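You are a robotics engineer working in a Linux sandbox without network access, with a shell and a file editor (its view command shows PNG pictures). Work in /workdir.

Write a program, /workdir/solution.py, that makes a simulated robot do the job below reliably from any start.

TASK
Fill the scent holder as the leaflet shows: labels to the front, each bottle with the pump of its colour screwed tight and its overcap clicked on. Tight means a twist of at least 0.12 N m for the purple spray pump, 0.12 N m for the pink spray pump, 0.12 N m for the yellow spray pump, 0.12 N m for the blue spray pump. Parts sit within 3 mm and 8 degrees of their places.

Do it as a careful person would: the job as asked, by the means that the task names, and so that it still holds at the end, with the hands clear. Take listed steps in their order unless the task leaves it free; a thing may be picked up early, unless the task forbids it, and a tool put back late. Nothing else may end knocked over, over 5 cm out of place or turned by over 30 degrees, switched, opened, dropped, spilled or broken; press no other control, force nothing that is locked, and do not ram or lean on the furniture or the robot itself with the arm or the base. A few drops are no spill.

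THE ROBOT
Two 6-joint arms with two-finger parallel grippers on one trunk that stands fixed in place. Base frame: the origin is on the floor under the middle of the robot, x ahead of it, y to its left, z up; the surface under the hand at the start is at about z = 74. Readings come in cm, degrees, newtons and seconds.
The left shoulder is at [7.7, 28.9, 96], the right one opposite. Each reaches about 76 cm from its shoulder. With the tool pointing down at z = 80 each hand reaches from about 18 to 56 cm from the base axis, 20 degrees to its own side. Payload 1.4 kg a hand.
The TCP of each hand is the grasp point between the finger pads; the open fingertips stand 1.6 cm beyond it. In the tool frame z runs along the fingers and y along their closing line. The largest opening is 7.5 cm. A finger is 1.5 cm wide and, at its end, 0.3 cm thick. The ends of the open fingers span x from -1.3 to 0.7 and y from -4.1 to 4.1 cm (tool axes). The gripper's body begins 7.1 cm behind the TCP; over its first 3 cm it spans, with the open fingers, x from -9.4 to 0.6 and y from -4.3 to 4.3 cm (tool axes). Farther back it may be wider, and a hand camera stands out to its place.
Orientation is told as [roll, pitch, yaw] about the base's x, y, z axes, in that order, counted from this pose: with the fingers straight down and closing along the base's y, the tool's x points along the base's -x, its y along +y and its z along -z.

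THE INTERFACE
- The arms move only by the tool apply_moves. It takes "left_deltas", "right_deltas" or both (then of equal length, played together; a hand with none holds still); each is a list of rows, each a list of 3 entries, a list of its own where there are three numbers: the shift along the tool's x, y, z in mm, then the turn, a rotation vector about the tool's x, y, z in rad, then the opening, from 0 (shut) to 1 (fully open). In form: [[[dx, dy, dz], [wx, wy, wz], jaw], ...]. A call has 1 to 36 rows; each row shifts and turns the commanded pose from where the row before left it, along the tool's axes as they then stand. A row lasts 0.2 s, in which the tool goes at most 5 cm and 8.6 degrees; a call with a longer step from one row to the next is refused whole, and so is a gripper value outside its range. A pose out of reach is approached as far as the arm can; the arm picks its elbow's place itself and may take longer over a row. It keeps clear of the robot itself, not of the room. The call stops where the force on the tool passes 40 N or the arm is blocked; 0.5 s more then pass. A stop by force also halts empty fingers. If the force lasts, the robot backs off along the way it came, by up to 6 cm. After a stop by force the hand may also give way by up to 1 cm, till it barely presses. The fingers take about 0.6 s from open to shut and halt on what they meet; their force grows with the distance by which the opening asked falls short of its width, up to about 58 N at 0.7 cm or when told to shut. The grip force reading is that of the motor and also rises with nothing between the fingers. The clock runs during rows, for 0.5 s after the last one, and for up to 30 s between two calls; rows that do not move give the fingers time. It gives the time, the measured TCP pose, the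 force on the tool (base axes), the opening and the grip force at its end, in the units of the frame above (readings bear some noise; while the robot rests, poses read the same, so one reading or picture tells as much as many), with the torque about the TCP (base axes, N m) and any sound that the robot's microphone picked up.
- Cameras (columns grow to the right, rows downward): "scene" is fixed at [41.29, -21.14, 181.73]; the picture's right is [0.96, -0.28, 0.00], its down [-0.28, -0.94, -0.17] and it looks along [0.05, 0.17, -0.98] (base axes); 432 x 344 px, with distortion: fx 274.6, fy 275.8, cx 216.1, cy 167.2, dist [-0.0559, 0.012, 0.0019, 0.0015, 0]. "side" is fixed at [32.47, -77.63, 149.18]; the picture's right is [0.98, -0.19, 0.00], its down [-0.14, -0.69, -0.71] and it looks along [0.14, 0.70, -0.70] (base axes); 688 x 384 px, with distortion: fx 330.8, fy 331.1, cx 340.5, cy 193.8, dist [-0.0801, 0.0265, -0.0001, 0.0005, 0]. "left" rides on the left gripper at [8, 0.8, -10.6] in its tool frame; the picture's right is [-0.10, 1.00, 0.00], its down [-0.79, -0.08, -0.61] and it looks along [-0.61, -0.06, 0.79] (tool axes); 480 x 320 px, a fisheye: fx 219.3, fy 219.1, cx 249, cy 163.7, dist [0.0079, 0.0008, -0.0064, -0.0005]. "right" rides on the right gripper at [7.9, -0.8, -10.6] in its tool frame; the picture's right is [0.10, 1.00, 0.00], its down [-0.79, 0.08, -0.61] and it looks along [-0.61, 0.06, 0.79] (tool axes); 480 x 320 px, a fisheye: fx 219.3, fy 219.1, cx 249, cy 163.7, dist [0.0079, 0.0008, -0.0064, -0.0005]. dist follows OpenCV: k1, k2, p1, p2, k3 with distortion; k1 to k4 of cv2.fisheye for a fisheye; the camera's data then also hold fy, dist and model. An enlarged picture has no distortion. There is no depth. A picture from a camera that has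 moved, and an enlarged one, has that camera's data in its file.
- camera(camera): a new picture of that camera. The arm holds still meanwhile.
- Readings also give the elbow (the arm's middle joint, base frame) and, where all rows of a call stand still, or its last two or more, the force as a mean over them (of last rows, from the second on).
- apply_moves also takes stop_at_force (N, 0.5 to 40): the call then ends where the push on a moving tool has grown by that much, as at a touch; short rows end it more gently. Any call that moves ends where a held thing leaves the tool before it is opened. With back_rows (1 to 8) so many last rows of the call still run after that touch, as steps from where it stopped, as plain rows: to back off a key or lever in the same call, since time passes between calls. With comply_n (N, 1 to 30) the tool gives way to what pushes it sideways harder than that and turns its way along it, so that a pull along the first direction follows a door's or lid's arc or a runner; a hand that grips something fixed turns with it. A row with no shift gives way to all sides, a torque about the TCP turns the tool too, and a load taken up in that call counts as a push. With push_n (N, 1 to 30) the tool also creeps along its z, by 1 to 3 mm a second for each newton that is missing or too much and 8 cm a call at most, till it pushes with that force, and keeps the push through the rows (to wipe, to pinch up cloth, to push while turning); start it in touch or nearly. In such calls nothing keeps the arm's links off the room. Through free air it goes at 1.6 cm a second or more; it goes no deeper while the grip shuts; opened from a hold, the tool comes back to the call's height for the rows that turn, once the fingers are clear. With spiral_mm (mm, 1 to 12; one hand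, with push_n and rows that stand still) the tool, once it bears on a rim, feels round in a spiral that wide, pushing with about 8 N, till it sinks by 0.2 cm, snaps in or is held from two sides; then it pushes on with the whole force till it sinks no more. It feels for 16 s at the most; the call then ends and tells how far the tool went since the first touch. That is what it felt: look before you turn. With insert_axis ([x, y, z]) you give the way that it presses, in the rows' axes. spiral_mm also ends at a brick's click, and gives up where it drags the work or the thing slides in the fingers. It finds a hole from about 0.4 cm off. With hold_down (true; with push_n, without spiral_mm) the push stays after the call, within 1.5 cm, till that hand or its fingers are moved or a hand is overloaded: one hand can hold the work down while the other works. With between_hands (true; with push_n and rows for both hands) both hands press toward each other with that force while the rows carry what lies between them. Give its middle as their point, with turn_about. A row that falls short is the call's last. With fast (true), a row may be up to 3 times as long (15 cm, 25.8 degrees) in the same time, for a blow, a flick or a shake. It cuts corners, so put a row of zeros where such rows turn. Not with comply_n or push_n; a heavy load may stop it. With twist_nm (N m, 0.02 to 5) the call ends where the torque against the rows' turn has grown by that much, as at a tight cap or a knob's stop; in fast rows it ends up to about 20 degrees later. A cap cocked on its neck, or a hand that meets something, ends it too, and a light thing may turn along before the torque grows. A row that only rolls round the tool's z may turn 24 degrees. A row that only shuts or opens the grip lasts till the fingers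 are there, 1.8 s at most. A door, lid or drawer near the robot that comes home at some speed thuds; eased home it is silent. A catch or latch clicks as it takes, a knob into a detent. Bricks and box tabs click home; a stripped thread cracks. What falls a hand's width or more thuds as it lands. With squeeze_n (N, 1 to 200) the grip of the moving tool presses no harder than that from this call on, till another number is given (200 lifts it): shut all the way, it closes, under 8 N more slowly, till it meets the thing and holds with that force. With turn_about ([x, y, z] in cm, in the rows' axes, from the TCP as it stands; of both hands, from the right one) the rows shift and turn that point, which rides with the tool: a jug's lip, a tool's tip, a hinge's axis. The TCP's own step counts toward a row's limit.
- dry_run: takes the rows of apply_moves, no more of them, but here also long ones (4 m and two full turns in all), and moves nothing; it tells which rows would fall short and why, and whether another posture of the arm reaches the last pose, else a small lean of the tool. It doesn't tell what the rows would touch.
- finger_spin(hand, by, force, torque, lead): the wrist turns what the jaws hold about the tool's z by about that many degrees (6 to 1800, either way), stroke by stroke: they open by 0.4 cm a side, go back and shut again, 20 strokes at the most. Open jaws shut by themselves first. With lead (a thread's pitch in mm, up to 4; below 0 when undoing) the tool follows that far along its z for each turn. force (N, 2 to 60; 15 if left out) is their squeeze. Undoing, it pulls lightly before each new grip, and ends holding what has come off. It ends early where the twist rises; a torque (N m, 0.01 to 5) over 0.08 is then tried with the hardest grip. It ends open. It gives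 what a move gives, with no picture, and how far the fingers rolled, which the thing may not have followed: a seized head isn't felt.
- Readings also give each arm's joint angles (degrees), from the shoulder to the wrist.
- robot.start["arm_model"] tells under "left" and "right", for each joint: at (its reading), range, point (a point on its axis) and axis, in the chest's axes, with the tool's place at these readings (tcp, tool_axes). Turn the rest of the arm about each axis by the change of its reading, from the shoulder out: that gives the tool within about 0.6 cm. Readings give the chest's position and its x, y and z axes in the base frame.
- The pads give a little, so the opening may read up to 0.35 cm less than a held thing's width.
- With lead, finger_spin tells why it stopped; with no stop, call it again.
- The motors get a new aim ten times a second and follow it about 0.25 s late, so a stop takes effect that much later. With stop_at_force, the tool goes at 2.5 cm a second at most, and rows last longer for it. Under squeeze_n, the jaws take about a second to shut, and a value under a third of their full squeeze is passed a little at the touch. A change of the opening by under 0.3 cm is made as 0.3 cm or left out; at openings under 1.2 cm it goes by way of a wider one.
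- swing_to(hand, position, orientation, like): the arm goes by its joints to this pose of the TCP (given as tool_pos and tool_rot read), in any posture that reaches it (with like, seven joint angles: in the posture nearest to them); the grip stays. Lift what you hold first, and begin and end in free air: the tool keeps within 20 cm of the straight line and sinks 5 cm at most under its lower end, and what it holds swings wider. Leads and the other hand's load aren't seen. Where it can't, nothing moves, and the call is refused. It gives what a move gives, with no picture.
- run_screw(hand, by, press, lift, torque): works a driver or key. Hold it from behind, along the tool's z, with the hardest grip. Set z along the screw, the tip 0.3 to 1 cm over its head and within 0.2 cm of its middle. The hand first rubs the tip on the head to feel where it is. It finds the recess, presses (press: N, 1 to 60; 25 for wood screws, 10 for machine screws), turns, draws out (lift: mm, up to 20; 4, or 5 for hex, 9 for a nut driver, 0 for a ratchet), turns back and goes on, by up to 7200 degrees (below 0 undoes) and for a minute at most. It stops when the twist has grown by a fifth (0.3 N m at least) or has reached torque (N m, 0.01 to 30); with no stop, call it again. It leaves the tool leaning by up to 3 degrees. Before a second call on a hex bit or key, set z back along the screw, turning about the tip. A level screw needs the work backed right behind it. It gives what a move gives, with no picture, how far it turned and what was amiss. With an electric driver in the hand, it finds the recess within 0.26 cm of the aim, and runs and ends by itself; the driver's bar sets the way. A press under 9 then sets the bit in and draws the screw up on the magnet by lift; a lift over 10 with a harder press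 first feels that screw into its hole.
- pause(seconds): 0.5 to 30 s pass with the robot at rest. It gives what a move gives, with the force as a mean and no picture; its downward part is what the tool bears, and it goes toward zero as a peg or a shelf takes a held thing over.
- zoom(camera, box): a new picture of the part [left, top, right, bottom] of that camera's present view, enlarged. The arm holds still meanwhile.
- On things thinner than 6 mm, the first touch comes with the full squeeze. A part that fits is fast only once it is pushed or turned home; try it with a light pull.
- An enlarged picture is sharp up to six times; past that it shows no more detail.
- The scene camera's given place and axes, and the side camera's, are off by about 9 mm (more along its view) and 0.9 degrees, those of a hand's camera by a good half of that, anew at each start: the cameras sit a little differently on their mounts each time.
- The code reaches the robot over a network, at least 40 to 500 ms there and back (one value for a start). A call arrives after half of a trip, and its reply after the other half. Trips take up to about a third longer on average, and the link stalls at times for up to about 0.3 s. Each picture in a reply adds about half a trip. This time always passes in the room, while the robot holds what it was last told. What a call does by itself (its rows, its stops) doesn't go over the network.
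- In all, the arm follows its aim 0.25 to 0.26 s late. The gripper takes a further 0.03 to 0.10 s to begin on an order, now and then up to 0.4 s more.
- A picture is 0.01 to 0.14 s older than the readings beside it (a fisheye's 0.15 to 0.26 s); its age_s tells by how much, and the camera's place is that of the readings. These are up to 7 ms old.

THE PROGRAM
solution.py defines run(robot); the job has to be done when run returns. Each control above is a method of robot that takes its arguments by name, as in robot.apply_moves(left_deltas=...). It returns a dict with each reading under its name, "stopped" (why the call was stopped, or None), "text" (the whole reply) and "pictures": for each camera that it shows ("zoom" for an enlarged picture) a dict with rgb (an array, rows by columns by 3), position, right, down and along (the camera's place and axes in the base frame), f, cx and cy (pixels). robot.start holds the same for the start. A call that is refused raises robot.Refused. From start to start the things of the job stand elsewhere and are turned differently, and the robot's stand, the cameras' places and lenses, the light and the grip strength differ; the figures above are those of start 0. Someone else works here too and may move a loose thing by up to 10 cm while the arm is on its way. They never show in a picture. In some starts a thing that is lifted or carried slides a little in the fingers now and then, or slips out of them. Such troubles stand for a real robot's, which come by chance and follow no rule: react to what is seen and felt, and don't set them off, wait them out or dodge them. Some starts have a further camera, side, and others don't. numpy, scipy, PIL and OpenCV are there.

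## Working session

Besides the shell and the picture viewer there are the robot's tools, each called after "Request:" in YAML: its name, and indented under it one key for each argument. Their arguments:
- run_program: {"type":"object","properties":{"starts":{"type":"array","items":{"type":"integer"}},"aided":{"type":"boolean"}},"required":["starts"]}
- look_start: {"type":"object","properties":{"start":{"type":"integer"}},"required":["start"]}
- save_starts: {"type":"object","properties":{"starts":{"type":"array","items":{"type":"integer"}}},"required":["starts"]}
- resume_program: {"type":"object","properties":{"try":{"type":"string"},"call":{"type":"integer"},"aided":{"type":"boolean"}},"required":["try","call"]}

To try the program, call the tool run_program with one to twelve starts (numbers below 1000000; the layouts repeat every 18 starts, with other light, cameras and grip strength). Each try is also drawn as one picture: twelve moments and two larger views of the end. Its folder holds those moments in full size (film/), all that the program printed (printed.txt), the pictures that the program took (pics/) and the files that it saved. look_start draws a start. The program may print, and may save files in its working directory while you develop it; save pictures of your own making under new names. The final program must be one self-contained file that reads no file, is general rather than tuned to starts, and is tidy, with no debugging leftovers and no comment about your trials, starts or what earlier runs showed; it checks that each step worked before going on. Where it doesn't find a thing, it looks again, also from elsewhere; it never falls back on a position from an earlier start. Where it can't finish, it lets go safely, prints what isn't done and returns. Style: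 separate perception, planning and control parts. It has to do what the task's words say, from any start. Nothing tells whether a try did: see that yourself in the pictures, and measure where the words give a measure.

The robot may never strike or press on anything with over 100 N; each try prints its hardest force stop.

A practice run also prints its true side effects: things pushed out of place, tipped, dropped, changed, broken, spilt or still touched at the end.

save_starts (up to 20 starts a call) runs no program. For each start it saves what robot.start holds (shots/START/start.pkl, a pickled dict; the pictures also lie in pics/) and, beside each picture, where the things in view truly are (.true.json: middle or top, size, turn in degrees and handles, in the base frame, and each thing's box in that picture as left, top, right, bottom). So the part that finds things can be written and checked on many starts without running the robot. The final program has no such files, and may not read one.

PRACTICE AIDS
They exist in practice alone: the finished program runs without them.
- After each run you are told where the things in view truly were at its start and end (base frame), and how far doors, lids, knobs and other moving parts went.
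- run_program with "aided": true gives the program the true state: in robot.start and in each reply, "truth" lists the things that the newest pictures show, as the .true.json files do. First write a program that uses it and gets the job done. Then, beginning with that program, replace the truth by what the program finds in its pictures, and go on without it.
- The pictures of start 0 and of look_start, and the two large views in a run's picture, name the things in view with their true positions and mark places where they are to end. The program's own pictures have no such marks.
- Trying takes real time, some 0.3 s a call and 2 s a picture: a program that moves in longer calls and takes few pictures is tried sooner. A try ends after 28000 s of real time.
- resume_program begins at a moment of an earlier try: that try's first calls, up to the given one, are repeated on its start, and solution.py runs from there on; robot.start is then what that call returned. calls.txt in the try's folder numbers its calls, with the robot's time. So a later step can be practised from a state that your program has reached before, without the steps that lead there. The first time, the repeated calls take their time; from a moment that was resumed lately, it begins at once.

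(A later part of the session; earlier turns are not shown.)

```bash
cd /workdir/dev && wc -l src/* && cat src/5_job.py && cat x1.py
```

```text
  365 src/1_geometry.py
  599 src/2_perception.py
  256 src/3_planning.py
  247 src/4_control.py
  449 src/5_job.py
 1916 total


# ======================================================================================
# The job
# ======================================================================================

def outline_box(thing, margin):
    """The corners of a box round the thing."""
    points = apply(thing.pose, np.vstack([solid.points for solid in thing.shape]))
    return corners(*zip(points.min(0) - margin, points.max(0) + margin))


class Job:
    # Offsets, along and across the camera's view, at which a fit is tried.
    SEARCH = np.array([(0, 0), (0.12, 0), (-0.12, 0), (0, 0), (0.24, 0), (0.05, 0.1), (0.05, -0.1),
                       (-0.24, 0), (0.18, 0.1), (0.18, -0.1), (-0.1, 0.1), (-0.1, -0.1)])
    TURNING_SQUEEZE, HARDEST_SQUEEZE, TIGHT, MOST_TURNS = 31, 43, 0.17, 4

    def __init__(self, robot):
        self.calibration = Calibration(robot.start)
        self.cameras = Cameras(robot, self.calibration)
        self.scene = Scene()
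        self.planner = Planner(self.scene, self.calibration.models)
        self.arms = {hand: Arm(robot, hand, self.calibration.models[hand]) for hand in HANDS}
        self.parked = set()
        self.held = None
        self.in_hand = None

    # ---- moving about

    def travel(self, arm, goal):
        """Takes the hand through free air, with the other arm out of the way."""
        for other in self.arms.values():
            if other is not arm:
                self.park(other)
        self.parked.discard(arm.hand)
        self.go(arm, goal)

    def go(self, arm, goal):
        if not arm.aim_known:
            arm.swing(arm.q)
        spheres = hand_spheres(round(arm.width, 1))
        if self.held:
            spheres = np.vstack([spheres, load_spheres(self.held.kind, self.in_hand)])
        before = arm.q
        arm.follow(self.planner.route(arm.hand, arm.tool, goal, spheres, [self.held]))
        arm.learn(before, arm.sense)

    def park(self, arm):
        if arm.hand not in self.parked:
            self.go(arm, PARKED[arm.hand])
            self.parked.add(arm.hand)

    # ---- looking

    def look(self, arm, points):
        """A close-up of these points, and the fingers as they stand in it."""
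        picture = self.cameras.close_up(arm.hand, arm.camera, points)
        return picture, Body(arm.fingers.shape, arm.model.tool(picture.joints))

    def survey(self):
        for arm in self.arms.values():
            self.park(arm)
        for name in self.calibration.given:
            if self.scene.missing():
                self.scene.survey(self.cameras.overview(name))

    def sight_holder(self, name, picture, others):
        holder = self.scene.holder
        near = around(holder.pose, 4.5, range(-9, 10, 3))
        shape = holder_shape(tuple(self.scene.order or ()))
        found = search(picture, shape, near, (2, 2, 1.5, 3, 3, 4), others)
        if found.score > 0.3:
            found = fit(picture, Body(shape, found.pose), (2, 2, 2, 4, 4, 4), others, 0.4)
        if found.score > 0.65:
            self.calibration.add(name, picture, found)
            return found.pose
        return None

    def sight_fingers(self, arm):
        for opening in (4.5, FULL_OPENING):
            arm.set_jaw(opening)
            arm.send([arm.aim] * 2)
            shape = finger_shape(round(arm.width, 2), 3)
            picture, fingers = self.look(arm, apply(arm.tool, corners((-2, 2), (-5, 5), (-1, 2))))
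            tries = [fit(picture, Body(shape, fingers.pose @ shift(x, y)), [0.6] * 6, (), 0.6,
                         fingers.pose) for x in (-0.5, 0, 0.5) for y in (-0.5, 0, 0.5)]
            found = max(tries, key=lambda result: result.score)
            if found.score > 0.3:
                self.calibration.add(arm.hand, picture, found, of_holder=False)

    def update_calibration(self):
        """Solves anew; what the scene camera found moves with that camera."""
        old = self.calibration.camera("scene")
        self.calibration.solve()
        new = self.calibration.camera("scene")
        for thing in self.scene.things:
            if thing.pose is not None:
                line_of_sight = new[:3, :3] @ apply(inverse(old), thing.middle)
                seen = new[:3, 3] + line_of_sight * (thing.middle[2] - new[2, 3]) / line_of_sight[2]
                thing.pose = shift(*seen - thing.middle) @ thing.pose
        self.scene.holder.pose = self.calibration.holder

    def calibrate(self):
        """Looks at the holder from many postures to learn where the hands truly are."""
        scene, holder = self.scene, self.scene.holder
        self.calibration.holder = standing(*holder.pose[:2, 3], yaw_of(holder.pose))
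        picture = self.cameras.close_up("scene", self.calibration.camera("scene"),
                                        outline_box(holder, 3))
        self.sight_holder("scene", picture, scene.bodies(holder))
        plates = np.zeros((len(POCKETS), len(COLOURS)))
        for arm, side in zip(self.arms.values(), (1, -1)):
            views = [(0, 15, 36, 0), (40, 10, 32, 4), (30, 45, 30, -5), (0, 50, 34, 0),
                     (-35, 35, 28, 5), (-30, 0, 27, 0), (5, 25, 24, -4)]
            for k, (aside, lean, range_, y) in enumerate(views):
                target = apply(holder.pose, corners((-3, 3), side * y + np.arange(-8, 9, 4), [2]))
                self.travel(arm, self.planner.viewpoint(arm.hand, target, side * aside, lean,
                                                        range_, [holder]))
                if k == 0:
                    self.sight_fingers(arm)
                picture, fingers = self.look(arm, outline_box(holder, 3 if k < 2 else 1))
                others = [*scene.bodies(holder), fingers]
                seen = self.sight_holder(arm.hand, picture, others)
                if seen is not None:
                    plates += read_plates(picture, seen, others)
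                    order = [COLOURS[k] for k in plates.argmax(1)]
                    if len(set(order)) == len(order) and plates.max(1).min() > 0.5:
                        scene.order = order
                if k in (0, 2, len(views) - 1):
                    self.update_calibration()

    def locate(self, arm, thing, leeway=2.0):
        """Finds a loose thing near where it is thought to be, from where the hand is now."""
        picture, fingers = self.look(arm, outline_box(thing, 0.7 * leeway + 0.3))
        others = [*self.scene.bodies(thing, self.scene.stand if thing.kind == "pump" else None),
                  fingers]
        yaws = range(-45, 45, 9) if thing.kind == "bottle" and leeway > 1 else (0,)
        found = search(picture, thing.shape, around(thing.pose, leeway, yaws), Scene.NEAR_BY, others)
        if 0 < found.score < 0.8:
            better = track(picture, Body(thing.shape, found.pose), Scene.NEAR_BY, others)
            found = better if better.score > max(found.score, 0.75) else found
        if found.score < 0.5:
            raise Setback(f"the {thing} is not where it was")
        thing.pose = found.pose
        if thing.kind == "bottle":
            thing.note_label(picture, others)

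    def sight_stack(self, arm, colour, top=None):
        """The pose of a seated bottle as seen from here, and the height of its topmost part."""
        bottle, pump, cap = parts = self.scene.parts(colour)
        picture, fingers = self.look(arm, apply(bottle.pose, corners((-2.6, 2.6), (-2.6, 2.6), (2, 13.5))))
        mounted = parts[:parts.index(top or bottle) + 1]
        heights = [apply(inverse(bottle.pose), part.pose[:3, 3])[2] for part in mounted]
        others = [*self.scene.bodies(*mounted), fingers]

        def stack(count):
            return sum((raised(part.shape, height)
                        for part, height in zip(mounted[:count], heights)), ())

        found = track(picture, Body(stack(3), bottle.pose), (0.5, 0.5, 0.4, 0.6, 0.6, 3), others,
                      bottle.pose)
        if top is not None and not top.done:
            heights[-1], score = height_on_axis(
                picture, top.shape, found.pose, self.scene.seat_height(top) + np.arange(0, 1.5, 0.28),
                [*others, Body(stack(-1), found.pose)])
            if score < 0.55:
                raise Setback(f"the {top} is not in its place")
            top.pose = bottle.pose @ shift(z=heights[-1])
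            found = fit(picture, Body(stack(3), found.pose), (0.5, 0.5, 0.4, 0.4, 0.4, 3), others, 0.2)
        if found.score < 0.45:
            raise Setback(f"the {bottle} is not in its pocket")
        return found.pose, heights[-1]

    def inspect(self, thing):
        """Looks at a loose thing from near by; a bottle from more sides till its label shows."""
        arm = self.arms["left" if thing.middle[1] > 0 else "right"]
        for aside in (0, 45, -45):
            self.travel(arm, self.planner.viewpoint(arm.hand, outline_box(thing, -0.7), aside,
                                                    but=[thing]))
            height = thing.pose[2, 3]
            self.locate(arm, thing)
            thing.pose = standing(*thing.pose[:2, 3], yaw_of(thing.pose), height)
            if thing.kind != "bottle" or thing.label_known:
                break

    def check_hold(self, arm):
        """Measures how the held thing sits in the fingers."""
        thing = self.held
        if abs(arm.width - HOLDS[thing.kind].width + 0.15) > 0.45:
            raise Setback(f"the {thing} is not in the fingers")
        thing.pose = arm.tool @ self.in_hand
        shape = pump_shape(thing.colour, tube=True) if thing.kind == "pump" else thing.shape
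        if thing.kind == "bottle":
            shape = squeezed(shape, self.in_hand[1, :3],
                             min(1, (arm.width + 0.03) / HOLDS[thing.kind].width))
        picture, fingers = self.look(arm, outline_box(Body(shape, thing.pose), 0.5))
        others = [fingers, *self.scene.bodies(thing)] if thing.kind == "pump" else [fingers]
        steps = corners((0, -0.5, 0.5), [0], (0, 0.5, 1.0, -0.5))[1:] @ fingers.pose[:3, :3].T
        found = track(picture, Body(shape, fingers.pose @ self.in_hand), (0.5, 0.15, 0.5, 1, 4, 1),
                      others, fingers.pose, steps)
        if found.score < 0.4:
            raise Setback(f"the {thing} does not sit in the fingers as it should")
        self.in_hand, thing.pose = inverse(fingers.pose) @ found.pose, found.pose

    # ---- handling

    def pick(self, arm, thing, grasp):
        hold = HOLDS[thing.kind]
        arm.jaw = hold.opening
        self.travel(arm, shift(z=hold.rise) @ thing.pose @ grasp)
        self.locate(arm, thing, 1.5)
        arm.move(shift(z=0.45 * hold.rise) @ thing.pose @ grasp)
        self.locate(arm, thing, 1.0)
        arm.settle(shift(z=0.45 * hold.rise) @ thing.pose @ grasp, within=0.25, height=0.3)
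        arm.move(shift(z=0.4) @ thing.pose @ grasp, 1.0)
        arm.settle(thing.pose @ grasp, within=0.15)
        self.locate(arm, thing, 0.6)
        arm.settle(thing.pose @ grasp, within=0.15)
        arm.set_jaw(0, hold.squeeze)
        self.held, self.in_hand = thing, inverse(thing.pose @ grasp) @ thing.pose
        self.check_hold(arm)
        arm.move(shift(z=hold.lift) @ arm.tool, 0.5, 2.2)
        self.check_hold(arm)

    def release(self, arm):
        thing, hold = self.held, HOLDS[self.held.kind]
        thing.pose = arm.tool @ self.in_hand
        self.held = None
        arm.set_jaw(hold.opening)
        arm.move(shift(z=hold.rise) @ arm.tool, 1.0, 3.6)

    def holding(self, T, height=0.0):
        """The tool pose that has the held thing this far above the pose T."""
        return shift(z=height) @ T @ inverse(self.in_hand)

    def set_down(self, arm, spot):
        """Stands the held thing on the table."""
        thing = self.held
        self.travel(arm, self.holding(spot, 4))
        self.check_hold(arm)
        foot = self.in_hand[:3, 3]
        arm.settle(self.holding(spot, 1.3), foot, 0.2, height=0.5)
        arm.sink(self.holding(spot, -1), foot, lag=0.5)
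        self.release(arm)
        thing.pose = standing(*thing.pose[:2, 3], yaw_of(thing.pose))

    def feed(self, arm, sight, depth, point=(0, 0, 0), radius=0.0, ahead=0.0, within=0.04):
        """Lowers the held thing past an edge; where it catches, it is lifted and tried again.

        `sight` measures the pose at which the thing is level with that edge.
        """
        along = arm.camera[:2, 2] / np.linalg.norm(arm.camera[:2, 2])
        offsets = (self.SEARCH + [ahead, 0]) @ [along, along[::-1] * [-1, 1]]
        gate = sight()
        for offset in offsets:
            lead = apply(self.in_hand, point)
            if arm.height(self.holding(gate), lead) < 0.25:
                arm.hoist(self.holding(gate, 0.35), lead)
            arm.settle(shift(*offset) @ self.holding(gate, 0.5), lead, 0.22, 4, 0.6)
            gate = sight()
            lead = apply(self.in_hand, point)
            if arm.height(self.holding(gate), lead) > -0.3:
                arm.line_up(shift(*offset) @ self.holding(gate), lead, radius, within)
            if arm.plunge(self.holding(gate, -depth), lead) < depth - 0.38:
                return
        raise Setback(f"the {self.held} does not go in")

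    # ---- bottles

    def sight_pocket(self, arm, thing):
        """The bottle's goal as the hand's camera sees the holder from here."""
        self.check_hold(arm)
        holder, goal = self.scene.holder, self.scene.goal(thing)
        picture, fingers = self.look(arm, apply(goal, corners((-9, 9), (-4, 4), (0, 3))))
        found = track(picture, Body(holder_shape(tuple(self.scene.order)), holder.pose),
                      (0.6, 0.6, 0.5, 0.7, 0.7, 1.5), [*self.scene.bodies(holder), fingers],
                      shift(*goal[:3, 3]))
        if found.score < 0.4:
            raise Setback("the holder is not where it was")
        return found.pose @ inverse(holder.pose) @ goal

    def seat(self, arm, bottle):
        """Lowers the held bottle into its pocket."""
        goal, rim = self.scene.goal(bottle), HOLDER_HEIGHT - POCKET_FLOOR
        self.travel(arm, self.holding(goal, rim + 4))
        arm.move(self.holding(goal, rim + 1.3))
        goal = self.sight_pocket(arm, bottle)
        arm.settle(self.holding(goal, rim + 0.6), self.in_hand[:3, 3], 0.12, height=0.4)
        self.feed(arm, lambda: self.sight_pocket(arm, bottle) @ shift(z=rim - BOTTLE_BEVEL), 0.6,
                  radius=3.0)
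        arm.sink(self.holding(goal, -0.1), self.in_hand[:3, 3])
        self.release(arm)
        bottle.pose, bottle.placed = self.scene.goal(bottle), True

    def check_seat(self, arm, bottle):
        """Makes sure that the bottle stands on the floor of its pocket."""
        off = inverse(bottle.pose) @ self.sight_stack(arm, bottle.colour)[0]
        if np.linalg.norm(off[:3, 3]) > 1.0 or abs(yaw_of(off)) > 8:
            raise Setback(f"the {bottle} does not stand right in its pocket")

    # ---- pumps

    def sight_axis(self, arm, colour, top, height):
        """An upright pose on the bottle's axis, this high above its foot."""
        return shift(*apply(self.sight_stack(arm, colour, top)[0], (0, 0, height)))

    def insert(self, arm, pump):
        """Threads the pump's tube into the bottle and sets its collar on the thread."""
        bottle = self.scene.bottles[pump.colour]
        mouth = bottle.pose @ shift(z=BOTTLE_HEIGHT)
        mouth = self.planner.best_yaw(arm.hand, pump, mouth, self.in_hand)

        def sight(height=0.0):
            self.check_hold(arm)
            return (self.sight_axis(arm, pump.colour, None, BOTTLE_HEIGHT + height)
                    @ pose(mouth[:3, :3]))

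        self.travel(arm, self.holding(mouth, TUBE_LENGTH + 1.5))
        self.feed(arm, lambda: sight(TUBE_LENGTH), 0.9, (0, 0, -TUBE_LENGTH), within=0.12)
        arm.move(self.holding(sight(), 1.6), 0.5, 1.5)
        self.feed(arm, sight, BOTTLE_HEIGHT - THREAD_START + 0.2, ahead=0.1)
        self.release(arm)
        pump.pose, pump.placed = bottle.pose @ shift(z=THREAD_START), True

    def screw(self, pump):
        """Turns the collar stroke by stroke until it is down and the twist has clearly risen."""
        stroke = self.planner.stroke(pump)
        arm, hold = self.arms[stroke.hand], HOLDS["pump"]
        headings = np.linspace(stroke.first - 8, stroke.last, (stroke.first - stroke.last) // 25 + 2)
        feet = np.array([self.scene.bottles[pump.colour].pose[:3, 3]] * 2)
        height = pump.pose[2, 3] - feet[0, 2]

        def sight(end):
            """Notes where the bottle is seen from one end of the stroke."""
            nonlocal height
            seen, height = self.sight_stack(arm, pump.colour, pump)
            feet[end] = apply(seen, (0, 0, height)) - height * UP

        def at(heading, rise=0.0):
            share = (headings[0] - heading) / (headings[0] - headings[-1])
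            return (shift(*feet[0] + share * (feet[1] - feet[0]) + (height + rise) * UP)
                    @ grasp_pose("pump", heading, stroke.lean))

        def sweep(first, last, step, rise=0.0):
            between = np.linspace(first, last, int(abs(last - first) / step) + 2)
            arm.follow(np.array([at(heading, rise) for heading in between[1:]]))

        arm.jaw = hold.opening
        self.travel(arm, at(stroke.first, hold.rise))
        sight(slice(None))
        arm.move(at(stroke.first, 2.5))
        arm.settle(at(stroke.first, 2.5), within=0.25, height=0.3)
        arm.move(at(stroke.first), 1.0)
        sweep(stroke.first, headings[0], 4)
        free, squeeze, turned, stalls = [arm.twist], self.TURNING_SQUEEZE, 0, 0
        while turned < self.MOST_TURNS * 360:
            sight(0 if turned else slice(None))
            arm.settle(at(headings[0]), within=0.13)
            arm.set_jaw(0, squeeze)
            if abs(arm.width - hold.width + 0.15) > 0.45:
                raise Setback(f"the fingers miss the {pump}")
            twists, before = [], height
            for first, last in zip(headings, headings[1:]):
                sweep(first, last, 4, -0.1)
                twists.append(arm.twist)
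                turned += first - last
                tight = len(twists) > 1 and min(twists[-2:]) - np.median(free) > self.TIGHT
                if tight:
                    break
            arm.set_jaw(hold.opening - 0.4)
            sight([] if tight else 1)
            stalls = stalls + 1 if tight else 0
            if tight and (height < PUMP_SEAT + 0.2 or stalls > 1 and turned > 700):
                arm.move(at(last, hold.rise), 1.0, 2.6)
                pump.pose = self.scene.goal(pump)
                return
            if height > PUMP_SEAT + 0.15:
                free += twists
            elif before < PUMP_SEAT + 0.08:
                squeeze = min(squeeze + 6, self.HARDEST_SQUEEZE)
            start = arm.q
            sweep(last, headings[0], 7)
            arm.learn(start, arm.sense)
        raise Setback(f"the {pump} does not get tight")

    # ---- overcaps

    def cover(self, arm, cap):
        """Slips the cap over the pump's head and ferrule."""
        pump, head = self.scene.pumps[cap.colour], PUMP_HEIGHT - COLLAR_HEIGHT
        goal = self.planner.best_yaw(arm.hand, cap, self.scene.goal(cap), self.in_hand)

        def sight(height):
            self.check_hold(arm)
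            return (self.sight_axis(arm, cap.colour, pump, CAP_SEAT + height) @ pose(goal[:3, :3]))

        self.travel(arm, self.holding(goal, head + 2))
        self.feed(arm, lambda: sight(head), 0.7, within=0.1)
        self.feed(arm, lambda: sight(FERRULE_HEIGHT), FERRULE_HEIGHT)
        self.release(arm)
        cap.pose, cap.placed = self.scene.goal(cap), True

    def click(self, cap, busy):
        """Presses on the cap with the shut fingers until it snaps home."""
        hand, tool = self.planner.pressing(cap, apply(cap.pose, (0, 0, CAP_HEIGHT)), busy)
        arm = self.arms[hand]
        arm.jaw = HOLDS["cap"].opening
        self.travel(arm, shift(z=3) @ tool)
        seen, height = self.sight_stack(arm, cap.colour, cap)
        if height > CAP_SEAT + 0.55:
            raise Setback(f"the {cap} sits too high on its pump")
        tool = shift(*apply(seen, (0, 0, height + CAP_HEIGHT)) - apply(tool, FINGERTIP)) @ tool
        arm.set_jaw(0, 10)
        arm.move(shift(z=1.0) @ tool, 1.0)
        arm.settle(shift(z=0.6) @ tool, FINGERTIP, 0.22)
        arm.line_up(tool, FINGERTIP, within=0.1)
        arm.plunge(shift(z=-1) @ tool, FINGERTIP)
        arm.press(FINGERTIP, range(5, 33, 3), lambda: arm.heard("snap", "click"))
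        arm.move(shift(z=3) @ arm.tool, 1.0)
        if not any(arm.heard("snap", "click") for arm in self.arms.values()):
            raise Setback(f"the {cap} does not click")

    # ---- the whole

    def bring(self, thing):
        """Takes a thing to its place, by way of the table if it needs another grip."""
        for _ in range(4):
            self.inspect(thing)
            plan = self.planner.transfer(thing, self.scene.goal(thing),
                                         thing.kind != "bottle" or thing.label_known)
            arm = self.arms[plan.hand]
            self.pick(arm, thing, plan.grasp)
            if plan.final:
                {"bottle": self.seat, "pump": self.insert, "cap": self.cover}[thing.kind](arm, thing)
                return arm
            self.set_down(arm, plan.goal)
        raise Setback(f"the {thing} cannot be gripped in the right way")

    def install(self, thing):
        for arm in self.arms.values():
            arm.sounds.clear()
        arm = self.bring(thing)
        if thing.kind == "bottle":
            self.check_seat(arm, thing)
        elif thing.kind == "pump":
            self.screw(thing)
        else:
            self.click(thing, arm.hand)
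        thing.done = True
@guarded
def run(robot):
    job=Job(robot)
    for arm in job.arms.values():
        arm.swing(arm.model.joints(PARKED[arm.hand])[0]); job.parked.add(arm.hand)
    job.survey(); job.calibrate(); sc=job.scene
    for t in sc.things: say(t,pz(t.pose) if t.pose is not None else None)
    checkpoint(job,'cal')
    for group in (sc.bottles,sc.pumps,sc.caps):
        for c in sc.order: job.install(group[c]); say('DONE',group[c]); checkpoint(job,c+group[c].kind)
    for arm in job.arms.values(): job.park(arm)
```

Request:
run_program:
  starts: [0,1,2,3,4,5]

```text
start 0: the program ran to its end; ended at 2494 s after 1218 calls; force stops 0; side effects: none; picture: runs/037_start0/film.png
truly, at the start (base frame, cm): purple scent bottle middle [50.6, 32.9, 78.9], turned -104.0 degrees; pink scent bottle middle [60.2, 10.0, 78.9], turned 167.0 degrees; yellow scent bottle middle [38.8, 13.2, 78.9], turned 13.0 degrees; blue scent bottle middle [51.0, 22.4, 78.9], turned -112.0 degrees; purple spray pump middle [54.6, -47.0, 80.0], turned -98.0 degrees; purple overcap middle [53.9, -28.9, 75.5], turned -115.0 degrees; pink spray pump middle [56.2, -35.9, 80.0], turned -98.0 degrees; pink overcap middle [40.7, -48.0, 75.5], turned 159.0 degrees; yellow spray pump middle [53.8, -52.5, 80.0], turned -98.0 degrees; yellow overcap middle [58.9, -21.9, 75.5], turned 32.0 degrees; blue spray pump middle [55.4, -41.4, 80.0], turned -98.0 degrees; blue overcap middle [35.3, -35.9, 75.5], turned -120.0 degrees; pump stand middle [55.0, -44.2, 77.7], turned -98.0 degrees
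truly, at the end (base frame, cm): purple scent bottle middle [48.0, 4.8, 79.7], turned -93.0 degrees; pink scent bottle middle [48.0, -2.5, 79.7], turned -92.0 degrees; yellow scent bottle middle [48.0, -9.6, 79.7], turned -92.0 degrees; blue scent bottle middle [48.0, -16.8, 79.7], turned -92.0 degrees; purple spray pump middle [48.0, 4.8, 81.9], turned -48.0 degrees; purple overcap middle [48.0, 4.8, 86.4], turned 5.0 degrees; pink spray pump middle [48.0, -2.5, 81.9], turned -67.0 degrees; pink overcap middle [48.0, -2.5, 86.4], turned 161.0 degrees; yellow spray pump middle [48.0, -9.6, 81.9], turned -92.0 degrees; yellow overcap middle [48.0, -9.6, 86.4], turned 1.0 degrees; blue spray pump middle [48.0, -16.8, 81.9], turned -102.0 degrees; blue overcap middle [48.0, -16.8, 86.4], turned 152.0 degrees; pump stand middle [55.0, -44.2, 77.7], turned -98.0 degrees

start 1: the program ran to its end; ended at 2112 s after 1052 calls; force stops 0; side effects: none; picture: runs/037_start1/film.png
truly, at the start (base frame, cm): purple scent bottle middle [66.8, 29.3, 78.9], turned -93.0 degrees; pink scent bottle middle [40.2, 13.3, 78.9], turned -84.0 degrees; yellow scent bottle middle [40.2, 26.4, 78.9], turned -107.0 degrees; blue scent bottle middle [47.2, 16.7, 78.9], turned -72.0 degrees; purple spray pump middle [57.4, -42.5, 80.0], turned -71.0 degrees; purple overcap middle [39.3, -38.2, 75.5], turned -68.0 degrees; pink spray pump middle [53.8, -31.9, 80.0], turned -71.0 degrees; pink overcap middle [34.2, -41.7, 75.5], turned -66.0 degrees; yellow spray pump middle [59.2, -47.8, 80.0], turned -71.0 degrees; yellow overcap middle [43.5, -31.0, 75.5], turned 150.0 degrees; blue spray pump middle [55.6, -37.2, 80.0], turned -71.0 degrees; blue overcap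 middle [41.7, -44.2, 75.5], turned -90.0 degrees; pump stand middle [56.5, -39.8, 77.7], turned -71.0 degrees
truly, at the end (base frame, cm): purple scent bottle middle [48.0, 4.8, 79.7], turned -93.0 degrees; pink scent bottle middle [48.0, -2.4, 79.7], turned -93.0 degrees; yellow scent bottle middle [48.0, -9.6, 79.7], turned -93.0 degrees; blue scent bottle middle [48.0, -16.8, 79.7], turned -93.0 degrees; purple spray pump middle [48.0, 4.8, 81.9], turned 3.0 degrees; purple overcap middle [48.0, 4.8, 86.5], turned 55.0 degrees; pink spray pump middle [48.0, -2.4, 81.9], turned 21.0 degrees; pink overcap middle [34.2, -41.7, 75.5], turned -66.0 degrees; yellow spray pump middle [48.0, -9.6, 81.9], turned -95.0 degrees; yellow overcap middle [43.5, -31.0, 75.5], turned 150.0 degrees; blue spray pump middle [48.0, -16.8, 81.9], turned -56.0 degrees; blue overcap middle [41.7, -44.2, 75.5], turned -90.0 degrees; leaflet middle [80.4, -14.6, 87.3], turned -94.0 degrees
Setback('the purple cap does not click')

start 2: the program ran to its end; ended at 1199 s after 618 calls; force stops 0; side effects: scent purple pump on the floor; picture: runs/037_start2/film.png
truly, at the start (base frame, cm): purple scent bottle middle [60.9, 31.0, 78.9], turned -6.0 degrees; pink scent bottle middle [35.0, 25.5, 78.9], turned 174.0 degrees; yellow scent bottle middle [52.6, 33.4, 78.9], turned -40.0 degrees; blue scent bottle middle [45.7, 22.7, 78.9], turned -97.0 degrees; purple spray pump middle [58.2, -31.1, 80.0], turned -88.0 degrees; purple overcap middle [40.6, -26.6, 75.5], turned -113.0 degrees; pink spray pump middle [57.7, -19.9, 80.0], turned -88.0 degrees; pink overcap middle [34.6, -35.1, 75.5], turned -59.0 degrees; yellow spray pump middle [58.4,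 -36.7, 80.0], turned -88.0 degrees; yellow overcap middle [37.5, -15.2, 75.5], turned -104.0 degrees; blue spray pump middle [58.0, -25.5, 80.0], turned -88.0 degrees; blue overcap middle [36.1, -26.7, 75.5], turned -83.0 degrees; pump stand middle [58.1, -28.3, 77.7], turned -88.0 degrees
truly, at the end (base frame, cm): purple scent bottle middle [48.0, 9.9, 79.7], turned -89.0 degrees; pink scent bottle middle [48.1, 2.5, 79.7], turned -90.0 degrees; yellow scent bottle middle [48.1, -4.5, 79.7], turned -90.0 degrees; blue scent bottle middle [47.9, -11.9, 79.7], turned -90.0 degrees; purple spray pump middle [-1.2, -19.3, 7.5], turned -43.0 degrees; purple overcap middle [40.6, -26.6, 75.5], turned -113.0 degrees; pink spray pump middle [57.7, -19.9, 80.0], turned -88.0 degrees; pink overcap middle [34.6, -35.1, 75.5], turned -59.0 degrees; yellow spray pump middle [58.4, -36.7, 80.0], turned -88.0 degrees; yellow overcap middle [37.5, -15.2, 75.5], turned -104.0 degrees; blue spray pump middle [58.0, -25.5, 80.0], turned -88.0 degrees; blue overcap middle [36.1, -26.7, 75.5], turned -83.0 degrees; leaflet middle [80.1, 2.6, 87.3], turned -78.0 degrees; pump stand middle [58.1, -28.3, 77.7], turned -88.0 degrees
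Setback('the purple pump is not in its place')

start 3: the program ran to its end; ended at 175 s after 102 calls; force stops 0; side effects: scent purple is still touched; picture: runs/037_start3/film.png
truly, at the start (base frame, cm): purple scent bottle middle [57.9, 32.4, 78.9], turned -32.0 degrees; pink scent bottle middle [44.6, 19.3, 78.9], turned -133.0 degrees; yellow scent bottle middle [35.3, 15.0, 78.9], turned -148.0 degrees; blue scent bottle middle [60.6, 21.0, 78.9], turned -12.0 degrees; purple spray pump middle [56.5, -42.1, 80.0], turned -85.0 degrees; purple overcap middle [38.5, -36.3, 75.5], turned -83.0 degrees; pink spray pump middle [55.6, -30.9, 80.0], turned -85.0 degrees; pink overcap middle [37.6, -42.7, 75.5], turned -94.0 degrees; yellow spray pump middle [57.0, -47.6, 80.0], turned -85.0 degrees; yellow overcap middle [38.4, -16.0, 75.5], turned 101.0 degrees; blue spray pump middle [56.1, -36.5, 80.0], turned -85.0 degrees; blue overcap middle [42.9, -34.5, 75.5], turned -8.0 degrees; pump stand middle [56.3, -39.3, 77.7], turned -85.0 degrees
truly, at the end (base frame, cm): purple scent bottle middle [48.1, 6.3, 80.5], turned -90.0 degrees; pink scent bottle middle [44.6, 19.3, 78.9], turned -133.0 degrees; yellow scent bottle middle [35.3, 15.0, 78.9], turned -148.0 degrees; blue scent bottle middle [60.6, 21.0, 78.9], turned -12.0 degrees; purple spray pump middle [56.5, -42.1, 80.0], turned -85.0 degrees; purple overcap middle [38.5, -36.3, 75.5], turned -83.0 degrees; pink spray pump middle [55.6, -30.9, 80.0], turned -85.0 degrees; pink overcap middle [37.6, -42.7, 75.5], turned -94.0 degrees; yellow spray pump middle [57.0, -47.6, 80.0], turned -85.0 degrees; yellow overcap middle [38.4, -16.0, 75.5], turned 101.0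 degrees; blue spray pump middle [56.1, -36.5, 80.0], turned -85.0 degrees; blue overcap middle [42.9, -34.5, 75.5], turned -8.0 degrees; leaflet middle [79.9, -12.5, 87.3], turned -70.0 degrees; pump stand middle [56.3, -39.3, 77.7], turned -85.0 degrees
Setback('the purple bottle does not sit in the fingers as it should')

start 4: the program ran to its end; ended at 1213 s after 738 calls; force stops 0; side effects: none; picture: runs/037_start4/film.png
truly, at the start (base frame, cm): purple scent bottle middle [61.7, 31.0, 78.9], turned -95.0 degrees; pink scent bottle middle [38.5, 21.3, 78.9], turned -119.0 degrees; yellow scent bottle middle [43.0, 29.0, 78.9], turned -120.0 degrees; blue scent bottle middle [49.6, 20.9, 78.9], turned -133.0 degrees; purple spray pump middle [55.6, -37.8, 80.0], turned -78.0 degrees; purple overcap middle [38.8, -33.7, 75.5], turned -99.0 degrees; pink spray pump middle [53.3, -26.8, 80.0], turned -78.0 degrees; pink overcap middle [32.9, -44.6, 75.5], turned -79.0 degrees; yellow spray pump middle [56.7, -43.3, 80.0], turned -78.0 degrees; yellow overcap middle [37.9, -26.7, 75.5], turned -127.0 degrees; blue spray pump middle [54.4, -32.3, 80.0], turned -78.0 degrees; blue overcap middle [32.8, -32.9, 75.5], turned 121.0 degrees; pump stand middle [55.0, -35.1, 77.7], turned -78.0 degrees
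truly, at the end (base frame, cm): purple scent bottle middle [48.0, 9.8, 79.7], turned -93.0 degrees; pink scent bottle middle [48.1, 2.7, 79.7], turned -90.0 degrees; yellow scent bottle middle [48.1, -4.7, 79.7], turned -90.0 degrees; blue scent bottle middle [48.0, -11.9, 79.7], turned -90.0 degrees; purple spray pump middle [48.0, 9.8, 81.9], turned -42.0 degrees; purple overcap middle [38.8, -33.7, 75.5], turned -99.0 degrees; pink spray pump middle [40.1, -17.8, 75.3], turned 150.0 degrees; pink overcap middle [32.9, -44.6, 75.5], turned -79.0 degrees; yellow spray pump middle [56.7, -43.3, 80.0], turned -78.0 degrees; yellow overcap middle [37.9, -26.7, 75.5], turned -127.0 degrees; blue spray pump middle [54.4, -32.3, 80.0], turned -78.0 degrees; blue overcap middle [32.8, -32.9, 75.5], turned 121.0 degrees; leaflet middle [81.5, 1.1, 87.3], turned -74.0 degrees; pump stand middle [55.0, -35.1, 77.7], turned -78.0 degrees
Setback('the pink pump is not in its place')

start 5: the program ran to its end; ended at 478 s after 299 calls; force stops 0; side effects: scent yellow is still touched; picture: runs/037_start5/film.png
truly, at the start (base frame, cm): purple scent bottle middle [58.0, 30.3, 78.9], turned -61.0 degrees; pink scent bottle middle [39.7, 20.8, 78.9], turned -90.0 degrees; yellow scent bottle middle [37.3, 36.1, 78.9], turned -55.0 degrees; blue scent bottle middle [48.0, 25.0, 78.9], turned -151.0 degrees; purple spray pump middle [58.5, -39.2, 80.0], turned -63.0 degrees; purple overcap middle [37.8, -20.1, 75.5], turned -83.0 degrees; pink spray pump middle [53.5, -29.2, 80.0], turned -63.0 degrees; pink overcap middle [34.7, -38.2, 75.5], turned -119.0 degrees; yellow spray pump middle [61.0, -44.2, 80.0], turned -63.0 degrees; yellow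 overcap middle [51.5, -19.6, 75.5], turned -51.0 degrees; blue spray pump middle [56.0, -34.2, 80.0], turned -63.0 degrees; blue overcap middle [35.7, -29.0, 75.5], turned -109.0 degrees; pump stand middle [57.3, -36.7, 77.7], turned -63.0 degrees
truly, at the end (base frame, cm): purple scent bottle middle [48.1, 9.8, 79.7], turned -90.0 degrees; pink scent bottle middle [47.9, 2.7, 79.7], turned -90.0 degrees; yellow scent bottle middle [48.0, -5.3, 82.7], turned -90.0 degrees; blue scent bottle middle [48.0, 25.0, 78.9], turned -151.0 degrees; purple spray pump middle [58.5, -39.2, 80.0], turned -63.0 degrees; purple overcap middle [37.8, -20.1, 75.5], turned -83.0 degrees; pink spray pump middle [53.5, -29.2, 80.0], turned -63.0 degrees; pink overcap middle [34.7, -38.2, 75.5], turned -119.0 degrees; yellow spray pump middle [61.0, -44.2, 80.0], turned -63.0 degrees; yellow overcap middle [51.5, -19.6, 75.5], turned -51.0 degrees; blue spray pump middle [56.0, -34.2, 80.0], turned -63.0 degrees; blue overcap middle [35.7, -29.0, 75.5], turned -109.0 degrees; pump stand middle [57.3, -36.7, 77.7], turned -63.0 degrees; leaflet middle [80.2, 7.6, 87.3], turned -73.0 degrees
Setback('the holder is not where it was')
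```

```bash
cd /workdir; for s in 0 1 2 3 4 5; do echo == $s; grep -E "FED|DONE|Setback|press|CHECK" runs/037_start$s/log.txt | cut -c1-220 | head -80; done
```

```text
== 0
[55 104s] CHECKPOINT cal
[95 184s] FED purple bottle 0.60 tries 1 [-0.14  0.05 -0.48]
[104 200s] DONE purple bottle
[104 200s] CHECKPOINT purplebottle
[179 359s] FED pink bottle 0.60 tries 1 [-0.13  0.18 -0.47]
[188 375s] DONE pink bottle
[188 375s] CHECKPOINT pinkbottle
[294 598s] FED yellow bottle 0.60 tries 3 [-0.14  0.19 -0.94]
[302 613s] DONE yellow bottle
[302 613s] CHECKPOINT yellowbottle
[349 708s] FED blue bottle 0.60 tries 1 [-0.1   0.14 -0.51]
[357 724s] DONE blue bottle
[357 724s] CHECKPOINT bluebottle
[396 804s] FED purple pump 0.90 tries 1 [-0.03  0.19 -1.47]
[413 825s] FED purple pump 0.90 tries 1 [ 0.13 -0.04 -0.72]
[494 1041s] DONE purple pump
[494 1041s] CHECKPOINT purplepump
[530 1116s] FED pink pump 0.90 tries 1 [-0.11  0.03 -0.92]
[555 1151s] FED pink pump 0.90 tries 1 [ 0.22 -0.05 -0.74]
[633 1354s] DONE pink pump
[633 1354s] CHECKPOINT pinkpump
[688 1448s] FED yellow pump 0.90 tries 3 [-0.16 -0.01 -0.86]
[711 1480s] FED yellow pump 0.90 tries 1 [ 0.08 -0.02 -0.71]
[788 1679s] DONE yellow pump
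[788 1679s] CHECKPOINT yellowpump
[827 1750s] FED blue pump 0.90 tries 1 [ 0.01 -0.05 -1.41]
[847 1777s] FED blue pump 0.90 tries 1 [ 0.05 -0.01 -0.7 ]
[921 1968s] DONE blue pump
[921 1968s] CHECKPOINT bluepump
[953 2030s] FED purple cap 0.70 tries 1 [-0.16  0.11 -0.76]
[971 2058s] FED purple cap 0.86 tries 1 [-0.15 -0.03 -0.63]
[985 2086s]     press [-1.8 -1.5  4.2] [ 0.05  0.03 -0.03] []
[986 2088s]     press [2.3 1.6 7.5] [0.1  0.02 0.04] []
[987 2089s]     press [-1.1 -0.8  9.4] [0.16 0.02 0.16] []
[988 2091s]     press [ 2.6  3.9 15.4] [0.17 0.01 0.25] []
[989 2092s]     press [ 1.3  0.7 15.7] [0.31 0.07 0.49] ['snap']
[991 2096s] DONE purple cap
[991 2096s] CHECKPOINT purplecap
[1030 2171s] FED pink cap 0.70 tries 1 [-0.11 -0.03 -0.86]
[1055 2205s] FED pink cap 0.86 tries 1 [-0.12 -0.06 -0.67]
[1070 2236s]     press [-0.9 -0.7  1.7] [ 0.03 -0.   -0.02] []
[1071 2238s]     press [2.5 3.1 6.5] [ 0.08 -0.03  0.07] []
[1072 2240s]     press [0.8 0.9 9.4] [ 0.09 -0.01  0.15] []
[1073 2241s]     press [ 1.8  2.  13.1] [0.2  0.03 0.31] []
[1074 2243s]     press [-0.9 -0.9 13.3] [ 0.12 -0.07  0.43] ['snap']
[1076 2246s] DONE pink cap
[1076 2246s] CHECKPOINT pinkcap
[1109 2302s] FED yellow cap 0.70 tries 1 [-0.21 -0.07 -0.78]
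[1130 2331s] FED yellow cap 0.86 tries 1 [-0.01 -0.02 -0.67]
[1147 2368s]     press [1.7 1.3 5.8] [-0.01 -0.04 -0.09] []
[1148 2370s]     press [-3.1 -0.9  6.4] [ 0.05 -0.01  0.01] []
[1149 2371s]     press [ 4.4  2.3 11.3] [ 0.01 -0.04  0.07] []
[1150 2373s]     press [ 3.3  1.6 13.5] [ 0.08 -0.06  0.24] ['snap']
[1152 2377s] DONE yellow cap
[1152 2377s] CHECKPOINT yellowcap
[1182 2429s] FED blue cap 0.70 tries 1 [-0.19 -0.04 -0.87]
[1196 2446s] FED blue cap 0.86 tries 1 [ 0.11 -0.08 -0.76]
[1210 2475s]     press [0.9 0.7 2. ] [-0.04 -0.02 -0.08] []
[1211 2476s]     press [3.8 1.8 4.4] [-0.06 -0.08 -0.02] []
[1212 2478s]     press [3.7 0.4 8.8] [-0.07 -0.04  0.06] []
[1213 2480s]     press [ 3.4  1.2 11.1] [-0.05 -0.12  0.15] []
[1214 2481s]     press [ 0.9  0.6 12.8] [-0.03 -0.07  0.21] []
[1215 2483s]     press [ 5.   1.5 18. ] [-0.08 -0.05  0.36] ['snap']
[1217 2487s] DONE blue cap
[1217 2487s] CHECKPOINT bluecap
== 1
[55 99s] CHECKPOINT cal
[100 186s] FED purple bottle 0.60 tries 1 [-0.19  0.1  -0.82]
[107 200s] DONE purple bottle
[107 200s] CHECKPOINT purplebottle
[154 295s] FED pink bottle 0.60 tries 1 [ 0.01  0.04 -1.17]
[161 308s] DONE pink bottle
[161 308s] CHECKPOINT pinkbottle
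[215 428s] FED yellow bottle 0.60 tries 1 [-0.1   0.12 -0.74]
[223 443s] DONE yellow bottle
[223 443s] CHECKPOINT yellowbottle
[303 618s] FED blue bottle 0.60 tries 1 [ 0.03  0.05 -0.65]
[311 632s] DONE blue bottle
[311 632s] CHECKPOINT bluebottle
[351 707s] FED purple pump 0.90 tries 1 [-0.07  0.1  -1.19]
[381 745s] FED purple pump 0.90 tries 1 [ 0.19 -0.04 -0.64]
[468 962s] DONE purple pump
[468 962s] CHECKPOINT purplepump
[502 1030s] FED pink pump 0.90 tries 1 [-0.05 -0.02 -1.21]
[583 1144s] FED pink pump 0.90 tries 5 [ 0.3  -0.04 -0.78]
[674 1356s] DONE pink pump
[674 1356s] CHECKPOINT pinkpump
[714 1428s] FED yellow pump 0.90 tries 1 [-0.03  0.03 -0.97]
[737 1457s] FED yellow pump 0.90 tries 1 [ 0.17 -0.02 -0.65]
[822 1665s] DONE yellow pump
[822 1665s] CHECKPOINT yellowpump
[865 1740s] FED blue pump 0.90 tries 1 [-0.01  0.03 -1.22]
[892 1776s] FED blue pump 0.90 tries 1 [ 0.06 -0.01 -0.69]
[968 1965s] DONE blue pump
[968 1965s] CHECKPOINT bluepump
[1008 2039s] FED purple cap 0.70 tries 1 [-0.06  0.01 -0.67]
[1027 2066s] FED purple cap 0.86 tries 1 [ 0.1  -0.05 -0.7 ]
[1046 2102s]     press [-3.9 -3.2  3.3] [0.07 0.06 0.04] []
[1047 2104s]     press [-3.9 -3.1  5.1] [0.15 0.11 0.08] []
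[1048 2106s]     press [-3.5 -4.2  8.6] [0.33 0.29 0.23] []
[1049 2107s]     press [ 0.6 -0.1 13.4] [0.42 0.31 0.27] []
[1050 2109s]     press [-2.4 -1.5 15.7] [0.52 0.4  0.36] []
[1052 2112s] EXC [('install', 1915), ('click', 1888)] Setback('the purple cap does not click')
== 2
[55 107s] CHECKPOINT cal
[215 404s] FED purple bottle 0.60 tries 8 [-0.23 -0.21 -0.8 ]
[223 419s] DONE purple bottle
[223 419s] CHECKPOINT purplebottle
[266 503s] FED pink bottle 0.60 tries 1 [-0.11  0.04 -0.51]
[275 520s] DONE pink bottle
[275 520s] CHECKPOINT pinkbottle
[396 766s] FED yellow bottle 0.60 tries 4 [-0.17  0.12 -0.49]
[404 782s] DONE yellow bottle
[404 782s] CHECKPOINT yellowbottle
[497 959s] FED blue bottle 0.60 tries 4 [-0.16  0.05 -0.53]
[506 976s] DONE blue bottle
[506 976s] CHECKPOINT bluebottle
[563 1092s] FED purple pump 0.90 tries 1 [-0.21 -0.12 -0.7 ]
[611 1171s] FED purple pump 0.90 tries 1 [-0.61 -0.1  -1.71]
[618 1198s] EXC [('install', 1913), ('screw', 1817), ('sight', 1803), ('<lambda>', 1983), ('sight_stack', 1634)] Setback('the purple pump is not in its place')
== 3
[55 90s] CHECKPOINT cal
[102 175s] EXC [('install', 1909), ('bring', 1901), ('seat', 1756), ('feed', 1727), ('<lambda>', 1756), ('sight_pocket', 1739), ('check_hold', 1669)] Setback('the purple bottle does not sit in the fingers as it should')
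== 4
[56 88s] CHECKPOINT cal
[106 175s] FED purple bottle 0.60 tries 1 [-0.15  0.12 -0.65]
[115 189s] DONE purple bottle
[115 189s] CHECKPOINT purplebottle
[151 244s] FED pink bottle 0.60 tries 1 [-0.13  0.12 -0.69]
[159 257s] DONE pink bottle
[159 257s] CHECKPOINT pinkbottle
[199 320s] FED yellow bottle 0.60 tries 1 [-0.06 -0.02 -0.51]
[207 332s] DONE yellow bottle
[207 332s] CHECKPOINT yellowbottle
[358 556s] FED blue bottle 0.60 tries 8 [-0.16  0.1  -0.5 ]
[367 570s] DONE blue bottle
[367 570s] CHECKPOINT bluebottle
[408 645s] FED purple pump 0.90 tries 1 [ 0.    0.1  -1.68]
[445 687s] FED purple pump 0.90 tries 2 [ 0.21 -0.01 -0.72]
[541 915s] DONE purple pump
[541 915s] CHECKPOINT purplepump
[594 1006s] FED pink pump 0.90 tries 1 [ 0.24  0.05 -1.03]
[731 1189s] FED pink pump 0.90 tries 8 [-0.43  0.2  -0.97]
[738 1213s] EXC [('install', 1913), ('screw', 1817), ('sight', 1803), ('<lambda>', 1983), ('sight_stack', 1634)] Setback('the pink pump is not in its place')
== 5
[56 94s] CHECKPOINT cal
[125 204s] FED purple bottle 0.60 tries 3 [-0.15  0.01 -0.77]
[133 217s] DONE purple bottle
[133 217s] CHECKPOINT purplebottle
[263 410s] FED pink bottle 0.60 tries 7 [-0.06 -0.29 -0.71]
[271 423s] DONE pink bottle
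[271 423s] CHECKPOINT pinkbottle
[299 477s] EXC [('install', 1909), ('bring', 1901), ('seat', 1756), ('feed', 1721), ('<lambda>', 1756), ('sight_pocket', 1746)] Setback('the holder is not where it was')
```

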